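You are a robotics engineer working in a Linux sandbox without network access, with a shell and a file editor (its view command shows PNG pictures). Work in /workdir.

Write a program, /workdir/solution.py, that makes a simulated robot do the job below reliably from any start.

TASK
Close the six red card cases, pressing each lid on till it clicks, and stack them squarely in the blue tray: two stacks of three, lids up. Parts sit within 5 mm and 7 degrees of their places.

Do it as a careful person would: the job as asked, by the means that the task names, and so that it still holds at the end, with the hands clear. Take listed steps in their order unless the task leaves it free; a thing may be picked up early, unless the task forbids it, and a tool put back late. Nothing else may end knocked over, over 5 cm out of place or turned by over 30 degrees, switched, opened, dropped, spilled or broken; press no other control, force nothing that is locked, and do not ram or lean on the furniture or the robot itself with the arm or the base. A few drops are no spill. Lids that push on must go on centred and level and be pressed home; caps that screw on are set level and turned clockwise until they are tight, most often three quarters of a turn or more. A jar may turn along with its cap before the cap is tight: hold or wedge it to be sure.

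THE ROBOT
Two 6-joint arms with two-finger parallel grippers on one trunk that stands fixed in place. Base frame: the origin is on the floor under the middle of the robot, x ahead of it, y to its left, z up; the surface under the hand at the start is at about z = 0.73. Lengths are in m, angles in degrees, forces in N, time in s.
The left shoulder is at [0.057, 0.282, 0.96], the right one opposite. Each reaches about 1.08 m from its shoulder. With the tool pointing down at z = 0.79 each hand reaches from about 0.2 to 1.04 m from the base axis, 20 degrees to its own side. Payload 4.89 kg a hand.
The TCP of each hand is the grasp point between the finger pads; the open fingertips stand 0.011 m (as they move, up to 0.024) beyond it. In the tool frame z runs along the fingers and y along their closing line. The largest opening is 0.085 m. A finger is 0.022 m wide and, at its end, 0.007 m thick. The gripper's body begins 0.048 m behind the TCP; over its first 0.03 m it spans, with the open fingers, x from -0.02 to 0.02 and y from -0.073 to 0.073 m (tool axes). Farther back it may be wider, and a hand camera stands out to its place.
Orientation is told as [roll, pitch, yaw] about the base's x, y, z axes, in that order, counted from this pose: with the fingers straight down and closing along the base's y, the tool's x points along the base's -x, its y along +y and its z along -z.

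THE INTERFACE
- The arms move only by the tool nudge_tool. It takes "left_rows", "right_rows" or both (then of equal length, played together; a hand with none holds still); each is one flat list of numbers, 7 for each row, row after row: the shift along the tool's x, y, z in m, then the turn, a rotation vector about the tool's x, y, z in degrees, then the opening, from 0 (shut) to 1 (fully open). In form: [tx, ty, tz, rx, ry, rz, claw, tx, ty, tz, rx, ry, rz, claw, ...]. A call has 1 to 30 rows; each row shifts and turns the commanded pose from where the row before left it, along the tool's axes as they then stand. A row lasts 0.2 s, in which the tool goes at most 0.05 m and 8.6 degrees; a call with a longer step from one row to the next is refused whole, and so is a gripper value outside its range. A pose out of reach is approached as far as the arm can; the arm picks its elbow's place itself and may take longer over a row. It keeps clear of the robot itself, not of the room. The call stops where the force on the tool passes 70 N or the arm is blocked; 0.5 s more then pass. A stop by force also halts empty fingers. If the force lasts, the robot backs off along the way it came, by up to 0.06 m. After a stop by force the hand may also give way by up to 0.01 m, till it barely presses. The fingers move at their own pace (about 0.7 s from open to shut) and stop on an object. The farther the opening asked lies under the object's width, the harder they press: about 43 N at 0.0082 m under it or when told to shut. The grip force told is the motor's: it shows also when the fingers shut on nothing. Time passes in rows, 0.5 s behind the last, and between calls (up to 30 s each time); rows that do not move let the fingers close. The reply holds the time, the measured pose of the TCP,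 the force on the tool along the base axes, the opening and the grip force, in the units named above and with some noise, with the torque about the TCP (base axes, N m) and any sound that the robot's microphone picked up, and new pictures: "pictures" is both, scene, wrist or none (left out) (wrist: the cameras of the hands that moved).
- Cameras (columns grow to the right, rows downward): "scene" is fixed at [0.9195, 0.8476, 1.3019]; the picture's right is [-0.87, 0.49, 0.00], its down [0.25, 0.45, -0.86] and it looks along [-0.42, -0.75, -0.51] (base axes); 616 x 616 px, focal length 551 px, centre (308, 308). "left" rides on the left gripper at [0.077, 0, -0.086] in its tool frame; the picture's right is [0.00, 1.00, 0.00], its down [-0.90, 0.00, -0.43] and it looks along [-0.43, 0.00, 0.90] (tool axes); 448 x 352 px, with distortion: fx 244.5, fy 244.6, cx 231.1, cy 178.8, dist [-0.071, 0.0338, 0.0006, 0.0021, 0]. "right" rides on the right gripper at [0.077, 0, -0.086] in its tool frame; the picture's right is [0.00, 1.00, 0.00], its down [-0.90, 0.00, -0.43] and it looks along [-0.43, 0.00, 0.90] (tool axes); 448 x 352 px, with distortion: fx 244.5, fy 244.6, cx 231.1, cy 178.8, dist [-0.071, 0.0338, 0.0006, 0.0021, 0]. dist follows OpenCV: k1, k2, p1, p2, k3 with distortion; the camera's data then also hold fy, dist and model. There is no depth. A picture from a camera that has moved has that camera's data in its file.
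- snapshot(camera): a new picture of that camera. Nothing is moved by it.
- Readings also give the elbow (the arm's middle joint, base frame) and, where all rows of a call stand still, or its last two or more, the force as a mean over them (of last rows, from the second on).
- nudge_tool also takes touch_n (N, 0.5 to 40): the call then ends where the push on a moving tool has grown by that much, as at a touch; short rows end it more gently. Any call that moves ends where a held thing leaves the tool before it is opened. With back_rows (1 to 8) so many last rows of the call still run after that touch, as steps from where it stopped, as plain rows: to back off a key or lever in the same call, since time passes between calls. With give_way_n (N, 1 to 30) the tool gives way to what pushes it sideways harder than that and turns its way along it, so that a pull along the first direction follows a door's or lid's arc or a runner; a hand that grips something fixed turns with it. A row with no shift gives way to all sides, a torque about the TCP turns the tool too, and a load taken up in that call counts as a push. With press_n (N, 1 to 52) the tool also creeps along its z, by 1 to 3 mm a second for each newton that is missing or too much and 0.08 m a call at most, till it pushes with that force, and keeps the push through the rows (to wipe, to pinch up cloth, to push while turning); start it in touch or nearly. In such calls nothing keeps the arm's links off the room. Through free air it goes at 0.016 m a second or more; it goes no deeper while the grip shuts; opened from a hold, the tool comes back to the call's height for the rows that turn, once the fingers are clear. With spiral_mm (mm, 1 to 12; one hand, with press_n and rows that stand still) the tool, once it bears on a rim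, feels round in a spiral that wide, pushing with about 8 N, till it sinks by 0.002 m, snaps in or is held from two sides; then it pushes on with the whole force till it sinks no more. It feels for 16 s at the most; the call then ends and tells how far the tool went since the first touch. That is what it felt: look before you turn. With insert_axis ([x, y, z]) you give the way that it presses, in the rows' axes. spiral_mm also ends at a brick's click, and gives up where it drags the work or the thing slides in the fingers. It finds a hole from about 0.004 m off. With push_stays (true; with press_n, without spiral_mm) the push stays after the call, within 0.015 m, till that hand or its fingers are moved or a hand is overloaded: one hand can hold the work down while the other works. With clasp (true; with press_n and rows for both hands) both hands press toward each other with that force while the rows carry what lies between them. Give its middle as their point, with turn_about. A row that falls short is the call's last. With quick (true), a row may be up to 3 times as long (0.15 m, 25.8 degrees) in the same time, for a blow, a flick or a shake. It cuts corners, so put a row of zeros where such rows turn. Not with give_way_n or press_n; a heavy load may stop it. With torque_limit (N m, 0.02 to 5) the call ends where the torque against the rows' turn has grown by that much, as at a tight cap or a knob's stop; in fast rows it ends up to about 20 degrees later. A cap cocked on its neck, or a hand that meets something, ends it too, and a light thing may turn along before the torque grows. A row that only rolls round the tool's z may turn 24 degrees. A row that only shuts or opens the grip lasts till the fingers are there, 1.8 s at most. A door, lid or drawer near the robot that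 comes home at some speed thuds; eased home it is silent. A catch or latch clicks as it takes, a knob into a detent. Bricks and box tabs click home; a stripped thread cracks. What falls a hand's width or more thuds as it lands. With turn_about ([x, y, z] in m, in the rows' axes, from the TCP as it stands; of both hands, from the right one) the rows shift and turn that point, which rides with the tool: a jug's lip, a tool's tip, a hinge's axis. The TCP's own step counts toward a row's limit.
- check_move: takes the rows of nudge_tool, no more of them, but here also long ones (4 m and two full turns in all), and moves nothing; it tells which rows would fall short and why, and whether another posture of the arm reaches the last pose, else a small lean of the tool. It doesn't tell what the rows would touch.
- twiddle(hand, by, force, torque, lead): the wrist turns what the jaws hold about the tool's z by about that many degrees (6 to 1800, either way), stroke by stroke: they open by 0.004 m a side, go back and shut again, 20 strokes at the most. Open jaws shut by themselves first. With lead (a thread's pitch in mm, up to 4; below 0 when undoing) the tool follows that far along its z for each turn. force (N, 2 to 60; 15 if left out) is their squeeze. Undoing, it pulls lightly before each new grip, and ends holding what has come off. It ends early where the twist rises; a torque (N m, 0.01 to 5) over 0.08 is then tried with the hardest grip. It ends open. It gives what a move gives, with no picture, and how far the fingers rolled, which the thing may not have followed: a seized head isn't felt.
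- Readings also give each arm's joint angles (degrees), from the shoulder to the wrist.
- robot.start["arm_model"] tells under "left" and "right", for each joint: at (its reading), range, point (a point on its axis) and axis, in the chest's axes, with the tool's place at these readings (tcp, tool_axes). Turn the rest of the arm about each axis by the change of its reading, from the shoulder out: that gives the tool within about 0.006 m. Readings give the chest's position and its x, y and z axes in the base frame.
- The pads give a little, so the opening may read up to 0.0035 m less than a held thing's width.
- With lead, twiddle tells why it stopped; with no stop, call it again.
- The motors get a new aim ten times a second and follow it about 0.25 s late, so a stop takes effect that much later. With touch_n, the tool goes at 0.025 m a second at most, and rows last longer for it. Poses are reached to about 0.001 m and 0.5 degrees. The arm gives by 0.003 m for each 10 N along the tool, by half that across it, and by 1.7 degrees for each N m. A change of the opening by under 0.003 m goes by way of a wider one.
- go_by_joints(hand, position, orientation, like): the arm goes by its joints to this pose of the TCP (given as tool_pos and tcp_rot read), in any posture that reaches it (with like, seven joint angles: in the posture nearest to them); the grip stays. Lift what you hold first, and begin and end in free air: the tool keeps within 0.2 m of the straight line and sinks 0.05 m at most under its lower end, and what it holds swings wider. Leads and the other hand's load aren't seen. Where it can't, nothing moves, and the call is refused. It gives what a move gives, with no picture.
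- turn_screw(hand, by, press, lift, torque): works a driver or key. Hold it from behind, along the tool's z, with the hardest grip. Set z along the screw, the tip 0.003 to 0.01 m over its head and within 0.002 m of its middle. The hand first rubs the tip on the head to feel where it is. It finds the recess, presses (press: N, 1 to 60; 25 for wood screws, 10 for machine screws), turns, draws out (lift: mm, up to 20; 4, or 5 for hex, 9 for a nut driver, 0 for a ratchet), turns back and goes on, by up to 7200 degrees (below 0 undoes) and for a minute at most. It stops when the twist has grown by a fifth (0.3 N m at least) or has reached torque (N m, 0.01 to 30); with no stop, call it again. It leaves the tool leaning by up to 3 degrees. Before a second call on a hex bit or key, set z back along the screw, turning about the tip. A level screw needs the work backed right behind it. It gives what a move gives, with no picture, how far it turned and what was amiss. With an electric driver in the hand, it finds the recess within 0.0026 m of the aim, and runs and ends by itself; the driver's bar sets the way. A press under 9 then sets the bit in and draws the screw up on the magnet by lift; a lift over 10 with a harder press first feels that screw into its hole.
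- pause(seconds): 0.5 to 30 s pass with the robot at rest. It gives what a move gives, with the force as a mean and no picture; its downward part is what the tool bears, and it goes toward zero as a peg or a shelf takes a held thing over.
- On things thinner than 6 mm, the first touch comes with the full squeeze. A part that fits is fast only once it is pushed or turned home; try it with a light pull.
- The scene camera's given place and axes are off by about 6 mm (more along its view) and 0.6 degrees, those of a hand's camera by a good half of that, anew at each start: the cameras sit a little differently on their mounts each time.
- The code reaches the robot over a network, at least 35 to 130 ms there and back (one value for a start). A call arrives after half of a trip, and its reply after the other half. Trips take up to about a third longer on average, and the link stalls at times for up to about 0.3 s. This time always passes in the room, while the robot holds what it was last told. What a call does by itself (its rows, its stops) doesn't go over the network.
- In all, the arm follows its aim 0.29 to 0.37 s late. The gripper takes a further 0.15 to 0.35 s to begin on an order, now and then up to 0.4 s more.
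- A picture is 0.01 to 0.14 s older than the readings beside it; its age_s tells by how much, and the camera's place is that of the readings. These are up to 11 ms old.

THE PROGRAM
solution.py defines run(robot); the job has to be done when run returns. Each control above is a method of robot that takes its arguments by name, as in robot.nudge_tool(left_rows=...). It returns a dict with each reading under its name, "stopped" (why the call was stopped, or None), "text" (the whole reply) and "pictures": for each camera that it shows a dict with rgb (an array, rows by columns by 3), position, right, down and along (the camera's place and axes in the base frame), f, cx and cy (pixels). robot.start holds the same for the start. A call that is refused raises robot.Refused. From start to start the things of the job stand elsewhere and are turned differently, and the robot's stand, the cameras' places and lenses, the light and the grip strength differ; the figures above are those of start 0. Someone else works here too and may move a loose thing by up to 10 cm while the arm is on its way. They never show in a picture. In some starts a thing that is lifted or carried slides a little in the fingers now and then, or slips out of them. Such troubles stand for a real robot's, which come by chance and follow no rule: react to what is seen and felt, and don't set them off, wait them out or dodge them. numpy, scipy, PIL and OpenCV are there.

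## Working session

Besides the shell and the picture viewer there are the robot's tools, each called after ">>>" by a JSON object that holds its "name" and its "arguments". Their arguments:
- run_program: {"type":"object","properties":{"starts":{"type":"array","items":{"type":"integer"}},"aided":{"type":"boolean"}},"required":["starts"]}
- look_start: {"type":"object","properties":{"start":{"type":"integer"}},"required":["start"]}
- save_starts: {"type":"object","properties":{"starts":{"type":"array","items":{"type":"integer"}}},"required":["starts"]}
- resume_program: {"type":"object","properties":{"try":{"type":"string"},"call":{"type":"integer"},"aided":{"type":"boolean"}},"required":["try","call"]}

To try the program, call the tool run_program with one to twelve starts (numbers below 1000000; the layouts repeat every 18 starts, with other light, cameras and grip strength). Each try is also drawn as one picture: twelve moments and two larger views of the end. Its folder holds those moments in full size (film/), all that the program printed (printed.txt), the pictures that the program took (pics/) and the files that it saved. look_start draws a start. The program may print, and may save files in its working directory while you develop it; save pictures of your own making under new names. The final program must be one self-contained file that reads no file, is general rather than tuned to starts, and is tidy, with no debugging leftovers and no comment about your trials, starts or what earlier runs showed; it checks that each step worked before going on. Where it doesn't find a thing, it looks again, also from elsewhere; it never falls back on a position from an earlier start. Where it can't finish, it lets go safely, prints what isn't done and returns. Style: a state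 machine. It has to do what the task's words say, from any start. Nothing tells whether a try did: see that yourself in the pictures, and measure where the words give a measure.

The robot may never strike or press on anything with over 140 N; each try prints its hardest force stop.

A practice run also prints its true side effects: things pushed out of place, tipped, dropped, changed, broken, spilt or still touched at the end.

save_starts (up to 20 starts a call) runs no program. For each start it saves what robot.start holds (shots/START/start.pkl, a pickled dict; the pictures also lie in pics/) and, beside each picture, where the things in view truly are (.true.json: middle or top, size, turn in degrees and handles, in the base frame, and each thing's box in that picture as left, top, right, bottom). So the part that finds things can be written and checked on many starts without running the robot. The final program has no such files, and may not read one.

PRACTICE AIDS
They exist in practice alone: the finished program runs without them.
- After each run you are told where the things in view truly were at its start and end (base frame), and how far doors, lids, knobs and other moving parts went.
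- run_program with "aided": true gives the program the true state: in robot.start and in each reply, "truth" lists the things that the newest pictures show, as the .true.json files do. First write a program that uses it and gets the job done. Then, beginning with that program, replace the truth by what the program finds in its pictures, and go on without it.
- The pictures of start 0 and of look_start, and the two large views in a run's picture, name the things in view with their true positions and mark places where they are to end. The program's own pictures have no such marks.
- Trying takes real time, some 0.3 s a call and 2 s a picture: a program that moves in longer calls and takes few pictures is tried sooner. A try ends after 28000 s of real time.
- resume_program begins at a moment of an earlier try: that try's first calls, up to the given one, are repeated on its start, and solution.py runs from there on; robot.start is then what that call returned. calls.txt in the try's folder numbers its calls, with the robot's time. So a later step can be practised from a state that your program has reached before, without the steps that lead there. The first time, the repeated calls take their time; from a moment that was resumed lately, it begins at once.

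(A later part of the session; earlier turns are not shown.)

```bash
cd /workdir && cat src/f_plan.py
```

```text
# ---------------------------------------------------------------------------- planning

HOVER = 0.047                       # how far above its grasp a hand waits and looks
LID_ON = CASE_HEIGHT - HEIGHT       # a closed lid's underside above its base's
TURN_OVER = shift(z=HEIGHT) @ turn("y", 180)
# The way of a lid's leading corner onto its base: how far outside the base's corner, how high,
# and whether the lid is tilted.  The lid hooks the corner, draws it a little to square the base,
# comes level over the other walls and goes back to the middle.
HOOKING = ((0.0035, 0.031, True), (0.0035, 0.0175, True), (-0.003, 0.0175, True),
           (-0.004, 0.016, False), (0.0009, 0.015, False))


class State(Enum):
    FIND_BOARD = auto()
    SURVEY = auto()
    PLAN = auto()
    SLIDE = auto()
    PICK = auto()
    HAND_OVER = auto()
    CLOSE = auto()
    MOVE = auto()
    STACK = auto()
    RECOVER = auto()
    FINISH = auto()


def tip_depth(opening):
    """How far the fingertips stand beyond the TCP."""
    return 0.0235 - 0.0125 * (opening / MAX_OPENING) ** 3


def both(*values):
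    return [sign * value for value in values for sign in (-1, 1)]


def gripper_points(opening=MAX_OPENING, width=MAX_OPENING):
    """Points on the gripper and its camera, in the tool's frame, as it shuts from opening to width."""
    tip, inner = tip_depth(width), opening / 2
    return np.vstack([
        lattice((-0.011, 0, 0.011), both(inner, inner + 0.0063), np.linspace(tip - 0.036, tip, 5)),
        lattice((-0.0085, 0.0085), both(inner + 0.011, inner + 0.0153), np.linspace(tip - 0.0075, tip - 0.03, 4)),
        lattice((-0.014, 0.014), both(inner + 0.024), [-0.031]),
        lattice((-0.02, 0.02), np.linspace(-0.073, 0.073, 7), (-0.045, -0.07)),
        lattice((-0.042, 0.042), (-0.042, 0, 0.042), (-0.093, -0.13, -0.17)),
        lattice([0.062], (-0.016, 0.016), [-0.093]), lattice([0.091], (-0.016, 0.016), [-0.079]),
        lattice([0.101], (-0.016, 0.016), [-0.1])])


@dataclass(eq=False)
class Grasp:
    pose: np.ndarray        # of the tool, in the part's frame
    opening: float          # of the fingers on their way there
    width: float            # of what they close on
    cost: float

    def __post_init__(self):
        self.points = gripper_points(self.opening, self.width)


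def make_grasp(spot, tilt, lowest, width, cost):
    """A grasp at this spot of a part, leaning by tilt, with the fingertips this far above its foot."""
    lean = math.radians(abs(tilt))
    height = lowest + tip_depth(width) * math.cos(lean) + 0.011 * math.sin(lean)
    return Grasp(spot @ shift(z=height) @ turn("y", tilt) @ DOWN, min(MAX_OPENING, width + 0.016), width, cost)


def span_grasps(lowest, offsets, tilts):
    """Grasps across a part's width."""
    return [make_grasp(turn("z", end) @ shift(offset), tilt, lowest, 2 * HALF[1],
                       abs(tilt) / 15 + (tilt < -20) + abs(offset) / 0.02)
            for end, offset, tilt in itertools.product((0, 180), offsets, tilts)]


def wall_grasps():
    """Grasps on one wall of an open part."""
    return [make_grasp(turn("z", side) @ shift(HALF[side % 180 // 90] - 0.0028) @ turn("z", way), tilt, 0.007, 0.002,
                       8 + abs(tilt) / 15)
            for side, way, tilt in itertools.product((0, 90, 180, 270), (-90, 90), (0, 25, 45))]


def sliding_grasps(way):
    """The open fingers astride a part's top edges, high enough to pass over the rail.

    One of them is to draw the part this way along its y; the hand may lean the same way."""
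    return [Grasp(turn("z", 90 + 90 * way) @ shift(0, MAX_OPENING / 2, lowest) @ turn("x", lean)
                  @ shift(0, -MAX_OPENING / 2, tip_depth(MAX_OPENING)) @ turn("z", end) @ DOWN,
                  MAX_OPENING, MAX_OPENING, lean / 3)
            for end, (lean, lowest) in itertools.product((0, 180), ((0, 0.0182), (4, 0.0173), (8, 0.0165)))]


OFFSETS, TILTS = (0, -0.02, 0.02, -0.038, 0.038), (0, -15, 15, -28, 28, 42)
LEVEL_GRASPS = span_grasps(0.007, [0], [0])
GIVING_GRASPS = span_grasps(0.003, [0.038], (42, 32))
STACKING_GRASPS = span_grasps(0.0125, OFFSETS[:3], TILTS[:5])
MOVING_GRASPS = span_grasps(0.005, OFFSETS, TILTS)
WALL_GRASPS = wall_grasps()
SLIDING_GRASPS = {way: sliding_grasps(way) for way in (-1, 1)}


def drawn(part, grasp, distance):
    """The tool's pose once a finger has drawn the part this far along its y."""
    gap = MAX_OPENING / 2 - HALF[1] + (0.0032 if part.kind is BASE else 0.0005)
    return part.pose @ shift(y=distance + math.copysign(gap, distance)) @ grasp.pose


@dataclass
class Errand:
    """Which arm takes which part how, and the state that deals with the part then."""
    cost: float
    arm: Arm
    part: Thing
    grasp: Grasp
    then: State
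    goal: object = None


def cheapest(options):
    return min(options, key=lambda option: option[0], default=None)


def effort(arm, start, goal):
    """About how many seconds a move takes."""
    first, last = arm.joints(start), arm.joints(goal)
    swing = 0.0 if first is None else np.abs(last - first).max()
    return swing / 90 + apart(start, goal) / 0.2 + max(0.0, 40 - last[2]) / 15


def view_pose(arm, target, distance, heading, least_lean=0):
    """A tool pose whose camera has the target in the free upper half of its picture."""
    outward = np.asarray(target[:2]) - arm.root[:2]
    axis = np.array([outward[1], -outward[0], 0]) / np.linalg.norm(outward)
    for lean in range(least_lean, 56, 6):
        pose = (shift(*target) @ spin(math.radians(lean) * axis) @ turn("z", heading) @ shift(z=distance)
                @ DOWN @ turn("y", 11) @ shift(-0.077, 0, 0.086))
        angles = arm.joints(pose)
        if angles is not None and angles[2] > 25:
            return pose
    return None


class Planner:
    """Chooses what to do next from what the arms can reach and the fingers have room for."""

    def __init__(self, robot, world):
        self.robot, self.world = robot, world
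        self.failures = []      # errands that went wrong cost more the next time
        self.chance = np.random.default_rng(0)

    def fits(self, arm, tool, grasp, but, elbow=15):
        for pose in (tool, raised(tool, HOVER + 0.02)):
            angles = arm.joints(pose)
            if angles is None or angles[2] < elbow:
                return False
        return not self.world.blocked(apply(tool, grasp.points), 0.0015, but).any()

    def pickups(self, part, grasps, but=None):
        """The ways to take a part: (cost, arm, grasp, tool pose)."""
        for arm, grasp in itertools.product(self.robot.arms, grasps):
            tool = part.pose @ grasp.pose
            if self.fits(arm, tool, grasp, but or part):
                failed = sum(1 + 3 * (errand.arm is arm) + 3 * (errand.grasp is grasp)
                             for errand in self.failures if apart(errand.part.pose, part.pose) < 0.02)
                yield grasp.cost + effort(arm, arm.aim, tool) / 2 + failed, arm, grasp, tool

    def is_seat(self, base):
        """Whether a base lies firmly enough to have a lid pressed on."""
        return base.lies_flat and self.world.overhang(base.corners()).max() < 0.014

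    def seats(self, arm, grasp, start):
        """The bases that this arm can put its lid on: (cost, base, the lid's turn on it)."""
        for base, end in itertools.product(filter(self.is_seat, self.world.of(BASE)), (0, 180)):
            tool = base.pose @ flat_pose(0, 0, LID_ON, end) @ grasp.pose
            if self.fits(arm, tool, grasp, base, elbow=25):
                yield effort(arm, start, tool) - 6 * arm.side * base.pose[1, 3], base, end

    def hookings(self, arm, grasp, seat):
        """For each corner of a base at this pose, the tool's way to hook the lid on; the nearest first."""
        nearest = np.where(apply(inverse(seat), arm.root)[:2] < 0, -1, 1)
        ways = []
        for signs in nearest * [(1, 1), (-1, -1), (-1, 1), (1, -1)]:
            tilt = turn("y", 3 * signs[0]) @ turn("x", -5 * signs[1])
            ways.append([seat @ shift(*signs * (HALF + outside), height) @ (tilt if tilted else np.eye(4))
                         @ shift(*-signs * HALF) @ grasp.pose for outside, height, tilted in HOOKING])
        return [way for way in ways if arm.follows(way)]

    def pockets(self, arm, grasp, start):
        """The pockets that this arm can put its case in: (cost, pocket, the case's turn in it)."""
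        heights = [len(stack) for stack in self.world.stacks]
        for pocket, end in itertools.product((0, 1), (0, 180)):
            tool = self.world.place(pocket, heights[pocket]) @ turn("z", end) @ grasp.pose
            if heights[pocket] == min(heights) < STACK_HEIGHT and self.fits(arm, tool, grasp, None):
                yield effort(arm, start, tool), pocket, end

    def landings(self, arm, grasp, start, spots, but=None):
        """Those of the spots where this arm can set its part down: (cost, the part's pose)."""
        for spot, end in itertools.product(spots, (0, 180)):
            pose = spot @ turn("z", end)
            if self.fits(arm, pose @ grasp.pose, grasp, but):
                yield effort(arm, start, pose @ grasp.pose), pose

    def meeting(self, giver, grasp):
        """Where an upturned lid can change hands: (cost, the giver's pose, the taker's grasp)."""
        taker, options = self.robot.other(giver), []
        middle = self.world.board[:2, 3]
        for back, heading, roll, taking in itertools.product((0.04, 0.1, 0.16), range(-45, 46, 15),
                                                             (55, 65, 75), LEVEL_GRASPS):
            giving = (flat_pose(middle[0] - back, middle[1] + 0.02 * giver.side, 0.9, heading - 90 * giver.side)
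                      @ turn("y", -roll) @ DOWN)
            tool = giving @ inverse(grasp.pose) @ TURN_OVER @ taking.pose
            angles = [giver.joints(giving), taker.joints(tool), taker.joints(tool @ shift(z=-0.09))]
            if all(q is not None and q[2] > 25 and abs(q[5]) < 160 for q in angles):
                strain = max(abs(q[4] - 90) for q in angles) + max(tilt_of(giving), tilt_of(tool))
                options.append((strain / 10 + back * 20 + (tool[2, 0] < 0), giving, taking))
        return cheapest(options)

    def closing_errands(self):
        for lid in self.world.of(LID):
            for cost, arm, grasp, tool in self.pickups(lid, LEVEL_GRASPS):
                if seat := cheapest(self.seats(arm, grasp, tool)):
                    yield Errand(cost + seat[0], arm, lid, grasp, State.CLOSE)
        for lid in self.world.of(UPTURNED):
            for cost, arm, grasp, _ in self.pickups(lid, GIVING_GRASPS):
                taker = self.robot.other(arm)
                if any(self.seats(taker, LEVEL_GRASPS[0], taker.aim)) or any(
                        self.landings(taker, LEVEL_GRASPS[0], taker.aim, self.world.free_spots(lid), lid)):
                    yield Errand(cost - 20, arm, lid, grasp, State.HAND_OVER)

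    def stacking_errands(self):
        for case in self.world.of(CASE):
            for cost, arm, grasp, tool in self.pickups(case, STACKING_GRASPS):
                if pocket := cheapest(self.pockets(arm, grasp, tool)):
                    yield Errand(cost + pocket[0], arm, case, grasp, State.STACK)

    def served(self, part, pose):
        """How many arms could do this part's next step if it lay at this pose."""
        if part.kind is BASE and not self.is_seat(Thing(BASE, pose)):
            return 0
        grasps = GIVING_GRASPS if part.kind is UPTURNED else LEVEL_GRASPS
        return sum(any(self.fits(arm, pose @ grasp.pose, grasp, part, elbow=30) for grasp in grasps)
                   for arm in self.robot.arms)

    def sliding_errands(self, waiting):
        """Draws a part that the fingers have no room for a little way to where they have."""
        for part in waiting:
            if not part.lies_flat or self.served(part, part.pose):
                continue
            stuck = not any(self.pickups(part, MOVING_GRASPS))
            body = lattice(np.linspace(-HALF[0], HALF[0], 9), both(HALF[1]), [0.005])
            for way, grasps in SLIDING_GRASPS.items():
                goals = {distance: Thing(part.kind, part.pose @ shift(y=distance)) for distance in itertools.takewhile(
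                    lambda distance: not self.world.blocked(apply(part.pose, body + [0, distance, 0]), 0.003, part).any(),
                    way * np.arange(0.003, 0.03, 0.0015))}
                good = [distance for distance, goal in goals.items() if self.served(part, goal.pose)]
                if stuck and not good:
                    good = [distance for distance, goal in goals.items() if any(self.pickups(goal, MOVING_GRASPS, part))]
                for cost, arm, grasp, _ in self.pickups(part, grasps if good else []):
                    distance = good[min(len(good) // 2, 5)]
                    if self.fits(arm, drawn(part, grasp, distance), grasp, part):
                        yield Errand(cost - 30, arm, part, grasp, State.SLIDE, distance)

    def moving_errands(self, waiting):
        """Brings a waiting part to where more arms can serve it, else makes room by another."""
        for part in self.world.parts:
            grasps = MOVING_GRASPS + (WALL_GRASPS if part.kind in (BASE, UPTURNED) else [])
            pickups = sorted(self.pickups(part, grasps), key=lambda pickup: pickup[0])
            spots = self.world.free_spots(part)
            spots = [spot for spot in spots[self.chance.permutation(len(spots))] if apart(spot, part.pose) > 0.03]
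            if part in waiting:
                now = self.served(part, part.pose)
                ranked = [(self.served(part, spot), spot) for spot in spots[:150]]
                choices = [(30 * now - 10 * count, [spot for value, spot in ranked if value == count])
                           for count in (2, 1) if count > now]
            else:
                choices = []
            crowding = min((apart(part.pose, other.pose) for other in waiting if other is not part), default=1)
            choices.append((100 + 100 * crowding + self.chance.uniform(0, 20), spots[:20]))
            for (extra, goals), arm in itertools.product(choices, self.robot.arms):
                for cost, _, grasp, tool in [pickup for pickup in pickups if pickup[1] is arm][:6]:
                    if landing := cheapest(self.landings(arm, grasp, tool, goals[:40], part)):
                        yield Errand(extra + cost + landing[0], arm, part, grasp, State.MOVE, landing[1])
                        break

    def next_errand(self):
        """All cases are closed before the first is stacked."""
        waiting = self.world.of(BASE, LID, UPTURNED)
        direct = self.closing_errands() if waiting else self.stacking_errands()
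        waiting = waiting or self.world.of(CASE)
        for errands in (itertools.chain(direct, self.sliding_errands(waiting)), self.moving_errands(waiting)):
            if errand := min(errands, key=lambda errand: errand.cost, default=None):
                return errand
        return None
```

```bash
cd /workdir && cat src/g_job.py
```

```text
# ----------------------------------------------------------------------------- the job

MAX_STEPS, MAX_TROUBLES = 260, 5
GOOD_MATCH = 0.55
TOUCH = 3.0                         # N
# How far along the board the left and the right hand look, how far across it, from what
# distance, with what heading and with what lean.
SURVEY_LOOKS = (((0.42, 0.08), -0.05, 0.40, 0, 30), ((0.25, 0.25), -0.05, 0.40, 0, 30),
                ((0.08, 0.42), -0.05, 0.40, 0, 30), ((0.05, 0.27), -0.02, 0.29, 80, 0),
                ((0.27, 0.05), -0.02, 0.29, 80, 0), ((0.40, 0.16), -0.02, 0.29, -80, 0),
                ((0.16, 0.40), -0.02, 0.29, -80, 0))


class Trouble(Exception):
    """Something is not as it was expected to be."""


@dataclass
class Load:
    """A part in a hand.  The grasp's pose follows what the hand's camera sees."""
    part: Thing
    grasp: Grasp

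    @property
    def camera_end(self):
        """The end of the part that the hand's camera is over: 1 or -1."""
        return math.copysign(1, self.grasp.pose[0, 0])


class Job:
    """The state machine: each state is a method that does one step and returns the next state."""

    def __init__(self, link):
        self.link = link
        self.robot = Robot(link)
        self.world = self.planner = self.errand = None
        self.loads = {}
        self.doubts = []        # poses that a close look did not bear out
        self.calibrated = self.surveyed = False
        self.troubles = 0

    def run(self):
        state = State.FIND_BOARD
        for _ in range(MAX_STEPS):
            if state is State.FINISH or self.troubles > MAX_TROUBLES:
                break
            try:
                state = getattr(self, state.name.lower())()
            except (Trouble, self.link.Refused) as trouble:
                print(f"{state.name}: {trouble}")
                self.troubles += 1
                state = State.RECOVER
        self.finish()

    # ------------------------------------------------------------------------ moving

    def play(self, paths, **options):
        """Plays paths that should run freely.  Returns whether they ended at a touch."""
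        if any(path is None for path in paths.values()):
            raise Trouble("out of reach")
        finished = self.robot.play(paths, **options)
        for arm, load in list(self.loads.items()):
            if arm.opening < load.grasp.width - 0.012 or self.robot.lost(arm):
                del self.loads[arm]
                raise Trouble(f"the {load.part.kind.name} slipped out of the {arm.name} hand")
            load.part.pose = arm.pose @ inverse(load.grasp.pose)
        if not finished and not self.robot.touched():
            raise Trouble(self.robot.reply["stopped"])
        return not finished

    def go(self, arm, *stops, **options):
        return self.play({arm: arm.route(*stops)}, **options)

    def feel(self, arm, goal, touch=TOUCH):
        """Moves slowly toward the goal.  Returns whether the hand met something on the way."""
        return self.play({arm: arm.route(goal, step=0.005)}, touch_n=touch)

    def grip(self, arm, opening):
        arm.claw = opening / MAX_OPENING
        self.play({arm: [arm.aim]}, rest=0)

    def way(self, arm, goal):
        """The lowest path to the goal on which the hand and its load clear everything."""
        points = gripper_points()
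        if arm in self.loads:
            load = self.loads[arm]
            body = lattice(np.linspace(-HALF[0], HALF[0], 6), np.linspace(-HALF[1], HALF[1], 4), (0, HEIGHT))
            points = np.vstack([load.grasp.points, apply(inverse(load.grasp.pose), body)])
        for level in min(arm.aim[2, 3], goal[2, 3]) + np.arange(0, 0.25, 0.015):
            first, last = (raised(pose, level - pose[2, 3]) if level > pose[2, 3] else pose for pose in (arm.aim, goal))
            legs = ([] if first is arm.aim else arm.line(arm.aim, first), arm.line(first, last),
                    [] if last is goal else arm.line(last, goal))
            if None not in legs and not self.world.blocked(
                    np.array([apply(pose, points) for pose in legs[1]]), 0.011).any():
                return legs[0] + legs[0][-1:] + legs[1] + legs[1][-1:] * bool(legs[2]) + legs[2]
        return None

    def travel(self, arm, goal):
        self.play({arm: self.way(arm, goal)})

    def park(self, *arms):
        paths = {}
        for arm in arms:
            rest = flat_pose(0.45, 0.42 * arm.side, 1.0, 0) @ DOWN
            if np.linalg.norm(arm.aim[:3, 3] - rest[:3, 3]) > 0.02:
                paths[arm] = arm.route(rest) if self.world is None else self.way(arm, rest)
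        if paths:
            self.play(paths, rest=0)

    # ----------------------------------------------------------------------- looking

    def look(self, arm):
        return Picture(self.link.snapshot(camera=arm.name)["pictures"][arm.name], arm)

    def look_with_both(self, poses):
        poses = {arm: pose for arm, pose in zip(self.robot.arms, poses) if pose is not None}
        if poses:
            self.play({arm: arm.route(pose) if self.world is None else self.way(arm, pose)
                       for arm, pose in poses.items()}, rest=2)
        return [self.look(arm) for arm in poses]

    def confirm(self, thing, pictures):
        """Checks from close by that a thing is where it was, and refines its pose.

        A survey follows a failed check; if that finds the thing at the same place, it is believed."""
        seen = Thing(thing.kind, thing.pose)
        fit([seen], pictures, [on_the_level(0.002, 1)], (0.004, 0.003))
        if shows(seen, pictures):
            change, doubt = difference(seen.pose, thing.pose), spread(0.0008, 0, 0, 0.4) * [1, 0.4, 1, 1, 1, 1]
            thing.pose = changed(thing.pose, (change - np.clip(change / 2, -doubt, doubt)) * (doubt > 0))
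        elif not any(apart(thing.pose, pose) < 0.004 for pose in self.doubts):
            self.doubts.append(thing.pose)
            raise Trouble(f"the {thing.kind.name} is not where it was")

    def look_in_hand(self, arm, picture):
        """Updates where the load sits in the hand.  Its end has to show against something not red."""
        load = self.loads[arm]
        picture = picture.without(self.world.parts + self.world.stacked)
        seen = Thing(load.part.kind, load.part.pose)
        fit([seen], [picture], [np.array([0.01, 0.001, 0.004, 0.002, 0.06, 0.003])], (0.016, 0.006, 0.003, 0.002))
        if match(seen, [picture], 0.0015) < 0.4:
            raise Trouble(f"the {seen.kind.name} is not where the hand took it")
        if np.any(np.abs(difference(seen.pose, load.part.pose)[[0, 2, 4]]) > [0.002, 0.0025, 0.04]):
            load.part.pose = seen.pose
            load.grasp = Grasp(inverse(seen.pose) @ arm.pose, load.grasp.opening, load.grasp.width, 0)

    def sight(self, arm, place, under, half):
        """Looks at the load, and past it at both ends of the thing under its place."""
        load, pictures = self.loads[arm], []
        others = [thing for thing in [load.part, *self.world.stacked] if thing.pose[2, 3] > under.pose[2, 3] + 0.002]
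        for back in (0.066 + half, 0.09 - half):
            tool = raised(place, HOVER) @ shift(-load.camera_end * back) @ load.grasp.pose
            if path := self.way(arm, tool):
                self.play({arm: path}, rest=2)
                picture = self.look(arm)
                if back > half:
                    self.look_in_hand(arm, picture)
                pictures.append(picture.without([load.part, *others]))
        self.confirm(under, pictures)

    def count_stack(self, pocket, pictures):
        """The cases that sit squarely in a pocket, judged by the height of the top one."""
        best, stack = GOOD_MATCH, []
        for level in range(STACK_HEIGHT):
            top = Thing(STACKED, self.world.place(pocket, level))
            fit([top], pictures, [spread(0.004, 0.0005, 0.1, 3)], (0.008, 0.004, 0.003))
            if (found := match(top, pictures)) > best:
                best, stack = found, [Thing(STACKED, self.world.place(pocket, below)) for below in range(level)] + [top]
        return stack

    def check_top(self, pocket):
        """Takes a stack's top case for a loose one again if it is not on its place."""
        stack = self.world.stacks[pocket]
        if stack:
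            place = self.world.place(pocket, len(stack) - 1)
            if apart(stack[-1].pose, place) > 0.0035 or abs(wrap(yaw_of(stack[-1].pose) - yaw_of(place), 180)) > 3.5:
                self.world.parts.append(Thing(CASE, stack.pop().pose))

    def find_fixtures(self, pictures):
        """Fits the tray and the rail, and looks for them afresh if they were moved."""
        world = self.world
        pictures = [picture.without(world.stacked) for picture in pictures]
        for thing in (world.tray, world.rail):
            fit([thing], pictures, [on_the_level(0.01, 3)], (0.012, 0.006))
            if match(thing, pictures, 0.004) < 0.6 and (found := find_one(pictures, thing.kind, world.board[:2, 3])):
                thing.pose = found.pose @ turn("z", 180 * (found.pose[:3, 0] @ thing.pose[:3, 0] < 0))
        if not self.calibrated:
            fit([world.tray, world.rail], pictures, [on_the_level(0.01, 3)] * 2, (0.006, 0.003), self.robot.arms)

    def find_parts(self, pictures):
        """The loose parts in the pictures.  The first time, this also calibrates the cameras."""
        fixtures = [self.world.tray, self.world.rail]
        parts = find_rectangles(pictures, LID, self.world.board[:2, 3], 2 * CASES)
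        arms = () if self.calibrated else self.robot.arms
        for reaches in ((0.012, 0.006, 0.003), (0.004, 0.003)):
            spreads = [on_the_level(0.01, 6) if self.world.overhang(thing.pose[:3, 3]) < -0.012 or thing in fixtures
                       else spread(0.01, 0.006, 4, 6) for thing in fixtures + parts]
            fit(fixtures + parts, pictures, spreads, reaches, arms)
            for part in parts:
                part.kind = classify(part, pictures)
        for thing in fixtures:
            thing.pose = flat_pose(*thing.pose[:2, 3], BOARD_Z, yaw_of(thing.pose))
        for part in parts:
            lay(part, pictures)
            part.kind = classify(part, pictures)
        return [part for part in parts if match(part, pictures) > 0.3]

    # ------------------------------------------------------------------------ states

    def find_board(self):
        for x, y in ((0.76, 0.0), (0.6, 0.0), (0.9, 0.0), (0.7, 0.2), (0.7, -0.2)):
            pictures = self.look_with_both([view_pose(arm, (x, y + 0.2 * arm.side, BOARD_Z), 0.48, 0)
                                            for arm in self.robot.arms])
            tray = find_one(pictures, TRAY, (x, y))
            rail = tray and find_one(pictures, RAIL, tray.pose[:2, 3])
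            if rail:
                self.world = World(tray, rail)
                self.planner = Planner(self.robot, self.world)
                return State.SURVEY
        print("The board with the tray is nowhere to be seen.")
        return State.FINISH

    def survey(self):
        world, pictures = self.world, []
        aside = 0.03 * np.array([math.sin(2.4 * self.troubles), math.cos(2.4 * self.troubles) - 1])
        for alongs, across, distance, heading, lean in SURVEY_LOOKS:
            pictures += self.look_with_both([
                view_pose(arm, apply(world.board, [aside[0] - arm.side * along, aside[1] / 2 + across, 0.01]),
                          distance, yaw_of(world.board) + 90 + heading, lean)
                for arm, along in zip(self.robot.arms, alongs)])
        self.find_fixtures(pictures)
        world.stacks = tuple(self.count_stack(pocket, pictures) for pocket in (0, 1))
        stacked, closed = world.stacked, world.of(CASE)
        world.parts = self.find_parts([picture.without(stacked) for picture in pictures])
        self.mark_cases(closed, CASES - len(stacked) - len(world.of(BASE)))
        done = len(stacked) + len(world.of(CASE))
        for pocket in (0, 1):
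            self.check_top(pocket)
        if not len(world.of(BASE)) == len(world.of(LID, UPTURNED)) == CASES - done:
            raise Trouble("the parts that show do not add up to six cases")
        self.calibrated = self.surveyed = True
        return State.PLAN

    def mark_cases(self, closed, count):
        """A closed case looks like a lid: the cases are the lids nearest to where cases were."""
        lids = self.world.of(LID)
        if lids and count >= len(self.world.of(LID, UPTURNED)):
            closed = lids
        if lids and closed:
            distances = np.array([[apart(case.pose, lid.pose) for lid in lids] for case in closed])
            for _, index in zip(range(count), linear_sum_assignment(np.sqrt(distances))[1]):
                lids[index].kind = CASE

    def plan(self):
        if not self.world.parts:
            return State.FINISH if self.surveyed else State.SURVEY
        self.errand = self.planner.next_errand()
        if self.errand is None:
            raise Trouble("no part that is left can be taken")
        self.surveyed = False
        return State.SLIDE if self.errand.then is State.SLIDE else State.PICK

    def straddle(self, arm, part, grasp):
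        """Checks that the part is still there and brings the open fingers down beside it."""
        self.park(self.robot.other(arm))
        arm.claw = 1.0
        self.travel(arm, raised(part.pose @ grasp.pose, HOVER))
        self.confirm(part, [self.look(arm)])
        arm.claw = grasp.opening / MAX_OPENING
        for aside in (0, 0.0018, -0.0018):
            tool = part.pose @ grasp.pose @ shift(y=aside)
            self.go(arm, raised(tool, 0.028), rest=1 if grasp.opening == MAX_OPENING else 4)
            if not self.feel(arm, tool) or arm.pose[2, 3] < tool[2, 3] + 0.002:
                return
        raise Trouble("a finger comes down on something")

    def slide(self):
        arm, part, grasp, distance = self.errand.arm, self.errand.part, self.errand.grasp, self.errand.goal
        self.straddle(arm, part, grasp)
        if self.feel(arm, drawn(part, grasp, distance)):
            raise Trouble(f"the {part.kind.name} does not slide")
        part.pose = part.pose @ shift(y=distance)
        self.go(arm, raised(part.pose @ grasp.pose, 0.004), raised(part.pose @ grasp.pose, HOVER))
        self.confirm(part, [self.look(arm)])
        return State.PLAN

    def pick(self):
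        arm, part, grasp = self.errand.arm, self.errand.part, self.errand.grasp
        self.straddle(arm, part, grasp)
        self.take(arm, part, grasp)
        self.world.parts.remove(part)
        self.go(arm, raised(arm.aim, HOVER), rest=0)
        return self.errand.then

    def take(self, arm, part, grasp):
        """Shuts the fingers, which bring the part's middle between them."""
        self.grip(arm, 0.0)
        if abs(arm.opening - grasp.width) > 0.004:
            raise Trouble(f"the fingers did not close on the {part.kind.name}")
        sunk = difference(arm.pose, part.pose @ grasp.pose)
        held = grasp.pose @ shift(sunk[0], 0, sunk[2]) @ spin([0, sunk[4], 0])
        self.loads[arm] = Load(part, Grasp(held, grasp.opening, grasp.width, 0))

    def release(self, arm):
        load = self.loads.pop(arm)
        self.grip(arm, load.grasp.opening)
        return load.part

    def hand_over(self):
        giver, taker = self.errand.arm, self.robot.other(self.errand.arm)
        meeting = self.planner.meeting(giver, self.loads[giver].grasp)
        if meeting is None:
            raise Trouble("the hands cannot meet")
        _, giving, grasp = meeting
        self.travel(giver, giving)
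        lid = Thing(LID, self.loads[giver].part.pose @ TURN_OVER)
        taker.claw = 1.0
        self.travel(taker, lid.pose @ grasp.pose @ shift(z=-0.09))
        self.go(taker, lid.pose @ grasp.pose @ shift(z=-HOVER), rest=2)
        pictures = [self.look(taker)]
        fit([lid], pictures, [np.array([0.01, 0.002, 0.005, 0.01, 0.08, 0.01])], (0.016, 0.008, 0.004, 0.002))
        if match(lid, pictures, 0.0015) < 0.4:
            raise Trouble("the lid is not where the other hand should hold it")
        tool = lid.pose @ grasp.pose
        self.go(taker, tool @ shift(z=-0.025))
        if self.feel(taker, tool):
            raise Trouble("a finger met the lid")
        self.take(taker, lid, grasp)
        self.release(giver)
        self.go(giver, giver.aim @ shift(z=-0.08), rest=0)
        self.park(giver)
        if any(self.planner.seats(taker, self.loads[taker].grasp, taker.aim)):
            return State.CLOSE
        self.errand.goal = None
        return State.MOVE

    def close(self):
        (arm, load), = self.loads.items()
        seat = cheapest(self.planner.seats(arm, load.grasp, arm.aim))
        if seat is None:
            raise Trouble("no base is within reach")
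        _, base, end = seat
        clicks = self.robot.clicks
        for attempt in range(4):
            self.sight(arm, base.pose @ turn("z", end), base, HALF[0])
            ways = self.planner.hookings(arm, load.grasp, base.pose @ turn("z", end))
            if not ways:
                raise Trouble("the base is out of reach")
            above, *way = ways[attempt % len(ways)]
            tool = base.pose @ flat_pose(0, 0, LID_ON, end) @ load.grasp.pose
            self.go(arm, raised(above, 0.012), above)
            if not any(self.feel(arm, pose) for pose in way):
                self.feel(arm, raised(tool, -0.003))
            if arm.pose[2, 3] < tool[2, 3] + 0.005:
                return self.press(arm, base, clicks)
            self.go(arm, raised(arm.aim, 0.02), rest=0)
        raise Trouble("the lid does not go on")

    def press(self, arm, base, clicks):
        """Presses the lid home, with the hand that holds it or else with shut fingertips."""
        start = arm.aim
        for depth in (0.0055, 0.0075):
            if self.robot.clicks == clicks:
                self.play({arm: arm.route(raised(start, -depth), step=0.0015)}, rest=3)
        self.go(arm, arm.pose, rest=0)
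        self.release(arm)
        base.kind = CASE
        self.go(arm, raised(arm.aim, HOVER), rest=0)
        if self.robot.clicks == clicks:
            self.press_on_top(arm, base)
        return State.PLAN

    def press_on_top(self, arm, case):
        self.grip(arm, 0.0)
        clicks = self.robot.clicks
        for along in (0, -0.035, 0.035):
            tool = (shift(*apply(case.pose, [along, 0, CASE_HEIGHT + tip_depth(0)]))
                    @ turn("z", yaw_of(arm.aim) + 180) @ DOWN)
            self.go(arm, raised(tool, 0.012))
            self.feel(arm, raised(tool, -0.014), touch=25)
            self.go(arm, raised(tool, 0.02), rest=0)
            if self.robot.clicks > clicks:
                return
        print("A lid did not click.")

    def set_down(self, arm, pose):
        """Lowers the load till it touches.  Lets go and returns it if that is at this pose."""
        load = self.loads[arm]
        tool = pose @ load.grasp.pose
        self.travel(arm, raised(tool, 0.04))
        self.go(arm, raised(tool, 0.018))
        if not self.feel(arm, raised(tool, -0.005)) or arm.pose[2, 3] > tool[2, 3] + 0.004:
            self.go(arm, raised(tool, 0.04), rest=0)
            return None
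        part = self.release(arm)
        part.pose = pose
        self.go(arm, raised(arm.aim, HOVER), rest=0)
        return part

    def put_on_board(self, arm, goal=None):
        """Sets the load down at the goal, or on the nearest free spot that takes it."""
        spots = self.world.free_spots()
        for _ in range(4):
            if goal is None:
                nearest = sorted(spots, key=lambda spot: apart(spot, arm.aim))
                landings = self.planner.landings(arm, self.loads[arm].grasp, arm.aim, nearest)
                landing = cheapest(itertools.islice(landings, 30))
                if landing is None:
                    break
                goal = landing[1]
            if part := self.set_down(arm, goal):
                self.world.parts.append(part)
                return
            spots, goal = [spot for spot in spots if apart(spot, goal) > 0.1], None
        raise Trouble("there is no free spot to set the part down")

    def move(self):
        arm, = self.loads
        self.put_on_board(arm, self.errand.goal)
        return State.PLAN

    def stack(self):
        (arm, load), = self.loads.items()
        choice = cheapest(self.planner.pockets(arm, load.grasp, arm.aim))
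        if choice is None:
            raise Trouble("no pocket is within reach")
        _, pocket, end = choice
        stack = self.world.stacks[pocket]
        under, half = (stack[-1], HALF[0]) if stack else (self.world.tray, TRAY.half[1])
        self.sight(arm, self.world.place(pocket, len(stack)) @ turn("z", end), under, half)
        place = self.world.place(pocket, len(stack)) @ turn("z", end)
        case = self.set_down(arm, place)
        if case is None:
            raise Trouble("the case does not come to rest at its place")
        case.kind = STACKED
        stack.append(case)
        view = view_pose(arm, apply(place, [0, 0, CASE_HEIGHT]), 0.2, yaw_of(arm.aim) + 180)
        if view is not None:
            self.travel(arm, view)
        self.confirm(case, [self.look(arm)])
        self.check_top(pocket)
        return State.PLAN

    def recover(self):
        """Frees and empties the hands, so that everything can be looked at afresh."""
        if self.errand is not None:
            self.planner.failures.append(self.errand)
            self.errand = None
        self.empty_hands()
        return State.FIND_BOARD if self.world is None else State.SURVEY

    def empty_hands(self):
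        for arm in self.robot.arms:
            if arm not in self.loads:
                if arm.claw < 1:
                    self.grip(arm, min(MAX_OPENING, arm.opening + 0.016))
                if arm.aim[2, 3] < 0.95:
                    self.go(arm, arm.aim @ shift(z=-0.05), rest=0)
                arm.claw = 1.0
        for arm in list(self.loads):
            self.park(self.robot.other(arm))
            self.put_on_board(arm)

    def finish(self):
        try:
            if self.loads:
                self.empty_hands()
            self.park(*self.robot.arms)
        except (Trouble, self.link.Refused) as trouble:
            print(f"FINISH: {trouble}")
        if self.world is None:
            print("Not done: no case is closed or stacked.")
        elif self.surveyed and not self.world.parts:
            print("Done: six closed cases stand in the tray, in two stacks of three.")
        else:
            stacked = len(self.world.stacked)
            print(f"Not done: {CASES - stacked} cases are not stacked, "
                  f"and {len(self.world.of(BASE))} of them are not closed.")


def run(robot):
    Job(robot).run()
```

```bash
cd /workdir && cat dev/lib.py dev/c1.py dev/c2.py dev/build.sh dev/rp.py; ls dev runs | head -80
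```

```text
import glob,pickle,sys
src=''.join(open(f).read() for f in sorted(glob.glob('/workdir/src/*.py')))
exec(compile(src,'all','exec'))
RUNS=[18,19,20,21,22,23,24,26]
def load(r,pre='007'):
    D=pickle.load(open(f'/workdir/runs/{pre}_start{r}/log.pkl','rb'))
    arms={n:Arm(n,D['start']) for n in('left','right')}
    pics=[Picture(l['pic'],arms[l['hand']]) for l in D['log']]
    truth={}
    for l in D['log']:
        for t in l['truth']: truth[(t['name'],tuple(np.round(t['centre'],2)))]=t
    return D,arms,pics,list(truth.values())
def true_kind(t):
    if 'tray' in t['name']: return TRAY
    if 'base' in t['name']: return BASE
    if 'lid' in t['name']: return UPTURNED if t['tilt']>90 else LID
def nearest(truth,th):
    c=apply(th.pose,[0,0,th.kind.height/2])
    t=min([t for t in truth if true_kind(t)],key=lambda t:np.linalg.norm(c-t['centre']))
    return t,(c-t['centre'])*1000,wrap(yaw_of(th.pose)-t['yaw'],180)
def draw(pic,things,reach=0.003,z=2):
    im=cv2.resize(np.uint8(np.clip(255*(np.clip(pic.rgb,0,255)/255)**0.6,0,255)),None,fx=z,fy=z,interpolation=cv2.INTER_CUBIC)
    for th in things:
        pts=pic.outline(th)[0]
        for q in pic.project(apply(th.pose,pts)):
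            if abs(q).max()<2000: cv2.circle(im,tuple(np.int32(np.round(((q+.5)*z-.5)*16))),10,(255,255,0),-1,cv2.LINE_AA,4)
        e=pic.edges(th,reach)
        if len(e.points):
            m=e.misfit()[0]; px=pic.project(apply(th.pose,e.points))-m[:,None]*e.normals
            for q in px: cv2.circle(im,tuple(np.int32(np.round(((q+.5)*z-.5)*16))),12,(0,255,255),-1,cv2.LINE_AA,4)
    return im
def save(ims,n=2):
    while len(ims)%n: ims.append(ims[0]*0)
    cv2.imwrite('/workdir/w.png',np.vstack([np.hstack(ims[i:i+n]) for i in range(0,len(ims),n)])[...,::-1])
KINDS={k.name:k for k in(BASE,LID,UPTURNED,CASE,STACKED)}
class Run:
    def __init__(s,run):
        s.D=pickle.load(open(f'/workdir/runs/{run}/rec.pkl','rb')); s.ctx=pickle.load(open(f'/workdir/runs/{run}/ctx.pkl','rb'))
        s.c={c['i']:c for c in s.ctx if 'cam' in c}; s.arms={n:Arm(n,s.D['start']) for n in('left','right')}
    def pic(s,i,mount=True):
        c=s.c[i]; p=s.D['log'][i][2]['pictures'][c['cam']]; arm=s.arms[c['cam']]
        if mount: arm.mount=c['mount']
        return Picture(dict(p,rgb=cv2.imdecode(p['rgb'],1)),arm)
    def parts(s,i): return [Thing(KINDS[k],p.copy()) for k,p in s.c[i]['parts']]
    def true(s,i): return [Thing(true_kind(t),flat_pose(*t['centre'][:2],t['centre'][2]-true_kind(t).height/2,t['yaw'])) for t in s.c[i]['truth'] if true_kind(t)]
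def surveys(runs=None):
    """yields name, arms, 8 pictures, truth, close pictures [(pic,truth)]"""
    for r in RUNS:
        if runs and f'007_start{r}' not in runs: continue
        D,arms,pics,truth=load(r); yield f'007_{r}',arms,pics[:8],truth,[(p,l['truth']) for p,l in zip(pics[8:],D['log'][8:])]
    for d in sorted(glob.glob('/workdir/runs/*/ctx.pkl')):
        run=d.split('/')[-2]
        if runs and run not in runs: continue
        R=Run(run); ids=[i for i,c in R.c.items() if c['where'].startswith('survey')]
        for k in range(0,len(ids)-7,8):
            for a in R.arms.values(): a.mount=np.eye(4)
            truth={}
            for i in ids[k:k+8]:
                for t in R.c[i]['truth']: truth[(t['name'],tuple(np.round(t['centre'],2)))]=t
            end=ids[k+8] if k+8<len(ids) else 1e9
            yield f'{run}_{k//8}',R.arms,[R.pic(i,False) for i in ids[k:k+8]],list(truth.values()),[(R.pic(i,False),c['truth']) for i,c in R.c.items() if ids[k]<i<end and c['where'].startswith('pick')]
KINDS.update({k.name:k for k in(TRAY,RAIL)})
class Checks:
    def __init__(s,run):
        s.run=run; s.D=pickle.load(open(f'/workdir/runs/{run}/rec.pkl','rb')); s.all=pickle.load(open(f'/workdir/runs/{run}/chk.pkl','rb')); s.arms={n:Arm(n,s.D['start']) for n in('left','right')}
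    def pics(s,c,mount=True):
        out=[]
        for n,a in s.arms.items(): a.mount=c['mounts'][n] if mount else np.eye(4)
        for i,h,clear in c['pics']:
            p=s.D['log'][i][2]['pictures'][h]; q=Picture(dict(p,rgb=cv2.imdecode(p['rgb'],1)),s.arms[h]); q.clear=np.float32(np.unpackbits(clear).reshape(q.clear.shape)); q.i=i; out.append(q)
        return out
    def truth(s,c):
        T={}
        for i,_,_ in c['pics']:
            for t in s.D['log'][i][2].get('truth') or []: T[(t['name'],tuple(np.round(t['centre'],2)))]=t
        return [t for t in T.values() if t['name'].startswith(('red case','stacking'))]
def TH(x): return Thing(KINDS[x[0]],x[1].copy())
def all_checks(pat='0*'): return [Checks(d.split('/')[-2]) for d in sorted(glob.glob(f'/workdir/runs/{pat}/chk.pkl'))]
# replay runs with their own code; keep every close check and every survey with its pictures and the truth
import sys; sys.path.insert(0,'/workdir/dev')
from rp import *
import numpy as np, pickle
for run in sys.argv[1:]:
    G=setup(run); out=[]; last={}; truth={}
    def hook(i,name,kw,rep):
        if name=='snapshot': last['i']=i
    P=G['Picture']; init=P.__init__
    def pinit(s,shot,arm): init(s,shot,arm); s.i=last['i']
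    P.__init__=pinit
    J=G['Job']
    def things(L): return [(t.kind.name,t.pose.copy()) for t in L]
    def wrapm(name,desc):
        f=getattr(J,name)
        def g(s,*a):
            rec=dict(what=name,where=where(),mounts={x.name:x.mount.copy() for x in s.robot.arms},parts=things(s.world.parts),stacked=things(s.world.stacked),
                     fixtures=things([s.world.tray,s.world.rail]),loads=things([l.part for l in s.loads.values()]),ok=False,**desc(s,*a)); out.append(rec)
            r=f(s,*a); rec['ok']=True; rec['after']=desc(s,*a); return r
        setattr(J,name,g)
    pics=lambda L:[(p.i,p.arm.name,np.packbits(p.clear>0)) for p in L]
    wrapm('confirm',lambda s,t,L,*a:dict(thing=things([t])[0],pics=pics(L)))
    wrapm('look_in_hand',lambda s,arm,p:dict(thing=things([s.loads[arm].part])[0],pics=pics([p] if not isinstance(p,list) else p)))
    wrapm('find_fixtures',lambda s,L:dict(pics=pics(L),calibrated=s.calibrated))
    link=Replay(run,hook); job=J(link); G['print']=lambda *a:None
    try: job.run()
    except End: pass
    pickle.dump(out,open(f'/workdir/runs/{run}/chk.pkl','wb'))
exec(open('/workdir/dev/lib.py').read())
np.set_printoptions(precision=1,suppress=True,linewidth=200)
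ims=[]
for C in all_checks(sys.argv[1]):
    for c in C.all:
        if 'thing' in c and not c['ok']:
            th=TH(c['thing']); pics=C.pics(c); t,e,y=nearest(C.truth(c),th)
            seen=TH(c['thing']); fit([seen],pics,[on_the_level(.002,1)],(.004,.003))
            print(C.run,[p.i for p in pics],c['where'],th.kind.name,'prior err',e,round(y,1),t['tilt'],'after',nearest(C.truth(c),seen)[1],*tally(seen,pics,.002))
            ims+=[draw(p,[th],.004,z=1) for p in pics]
save(ims,4)
cd /workdir; cat src/*.py > solution.py; if [ "$1" = rec ]; then cat dev/rec.py >> solution.py; fi; python3 -m py_compile solution.py; rm -rf __pycache__; wc -l solution.py
# replay a recorded try with the code that ran it; usage: rp.py RUN [from to]
import sys,pickle,re,inspect
def setup(run):
    code=open(f'/workdir/runs/{run}/solution.py').read().split('\nimport pickle as _pickle')[0]
    G={'__name__':'sol'}; import types; m=types.ModuleType('sol'); sys.modules['sol']=m; G=m.__dict__
    exec(compile(code,'sol','exec'),G); return G
class End(BaseException): pass
class Replay:
    class Refused(Exception): pass
    def __init__(s,run,hook=None):
        D=pickle.load(open(f'/workdir/runs/{run}/rec.pkl','rb')); s.start=D['start']; s.log=D['log']; s.i=0; s.hook=hook
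    def get(s,i):
        import cv2
        rep=dict(s.log[i][2]); rep['pictures']={c:dict(p,rgb=cv2.imdecode(p['rgb'],1)) for c,p in rep['pictures'].items()}; return rep
    def __getattr__(s,name):
        def call(**kw):
            if s.i>=len(s.log): raise End
            n,k,rep=s.log[s.i]; assert n==name,(s.i,n,name)
            if isinstance(rep,str): s.i+=1; raise s.Refused(rep)
            rep=s.get(s.i); s.i+=1
            if s.hook: s.hook(s.i-1,name,kw,rep)
            return rep
        return call
def where():
    return '/'.join(f.function for f in inspect.stack(0)[::-1] if f.filename=='sol' and f.function not in('run','play','go','<listcomp>'))
if __name__=='__main__':
    import numpy as np
    np.set_printoptions(precision=1,suppress=True,linewidth=200,floatmode='fixed')
    G=setup(sys.argv[1]); lo,hi=(int(sys.argv[2]),int(sys.argv[3])) if len(sys.argv)>2 else (0,0)
    def hook(i,name,kw,rep):
        if not lo<=i<=hi: return
        if name=='snapshot': print(i,where(),'pic',kw['camera']); return
        for a in job.robot.arms:
            if a.name+'_rows' in kw:
                p=np.array(rep[a.name+'_tool_pos'])*1000
                print(i,where(),a.name[0],len(kw[a.name+'_rows'])//7,'t',rep['time'],p,'err',p-a.aim[:3,3]*1000,'F',np.array(rep[a.name+'_force']),'T',[round(x,2) for x in rep[a.name+'_wrist_torque']],rep[a.name+'_opening'],re.sub('stopped in row|the commanded.*| hand|the force on the tool','',rep['stopped'] or '')[:60],*[l for l in rep['text'].split('\n') if l.startswith('heard')])
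    link=Replay(sys.argv[1],hook); job=G['Job'](link)
    G['print']=lambda *a: print('   >>',link.i-1,*a)
    try: job.run()
    except End: pass
dev:
base0.py
base1.py
bench.py
build.sh
c1.py
c2.py
c3.py
chk.py
collect.py
d1.py
d2.py
d3.py
d4.py
d5.py
d6.py
d7.py
e1.py
e2.py
e3.py
e4.py
fake.py
grip_geo.py
kin.py
layouts.pkl
lib.py
m1.py
m2.py
mont.py
mont2.py
mont3.py
r1.py
r2.py
r3.py
rec.py
rp.py
s1.py
s2.py
seg.py
v1.py
v10.py
v2.py
v3.py
v4.py
v5.py
v6.py
v7.py
v8.py
v9.py

runs:
002_start4
003_start13
004_start13
005_start13
006_start13
007_start18
007_start19
007_start20
007_start21
007_start22
007_start23
007_start24
007_start26
008_start36
008_start37
008_start40
008_start49
009_start1
010_start54
010_start55
010_start64
010_start67
011_start55
011_start67
```

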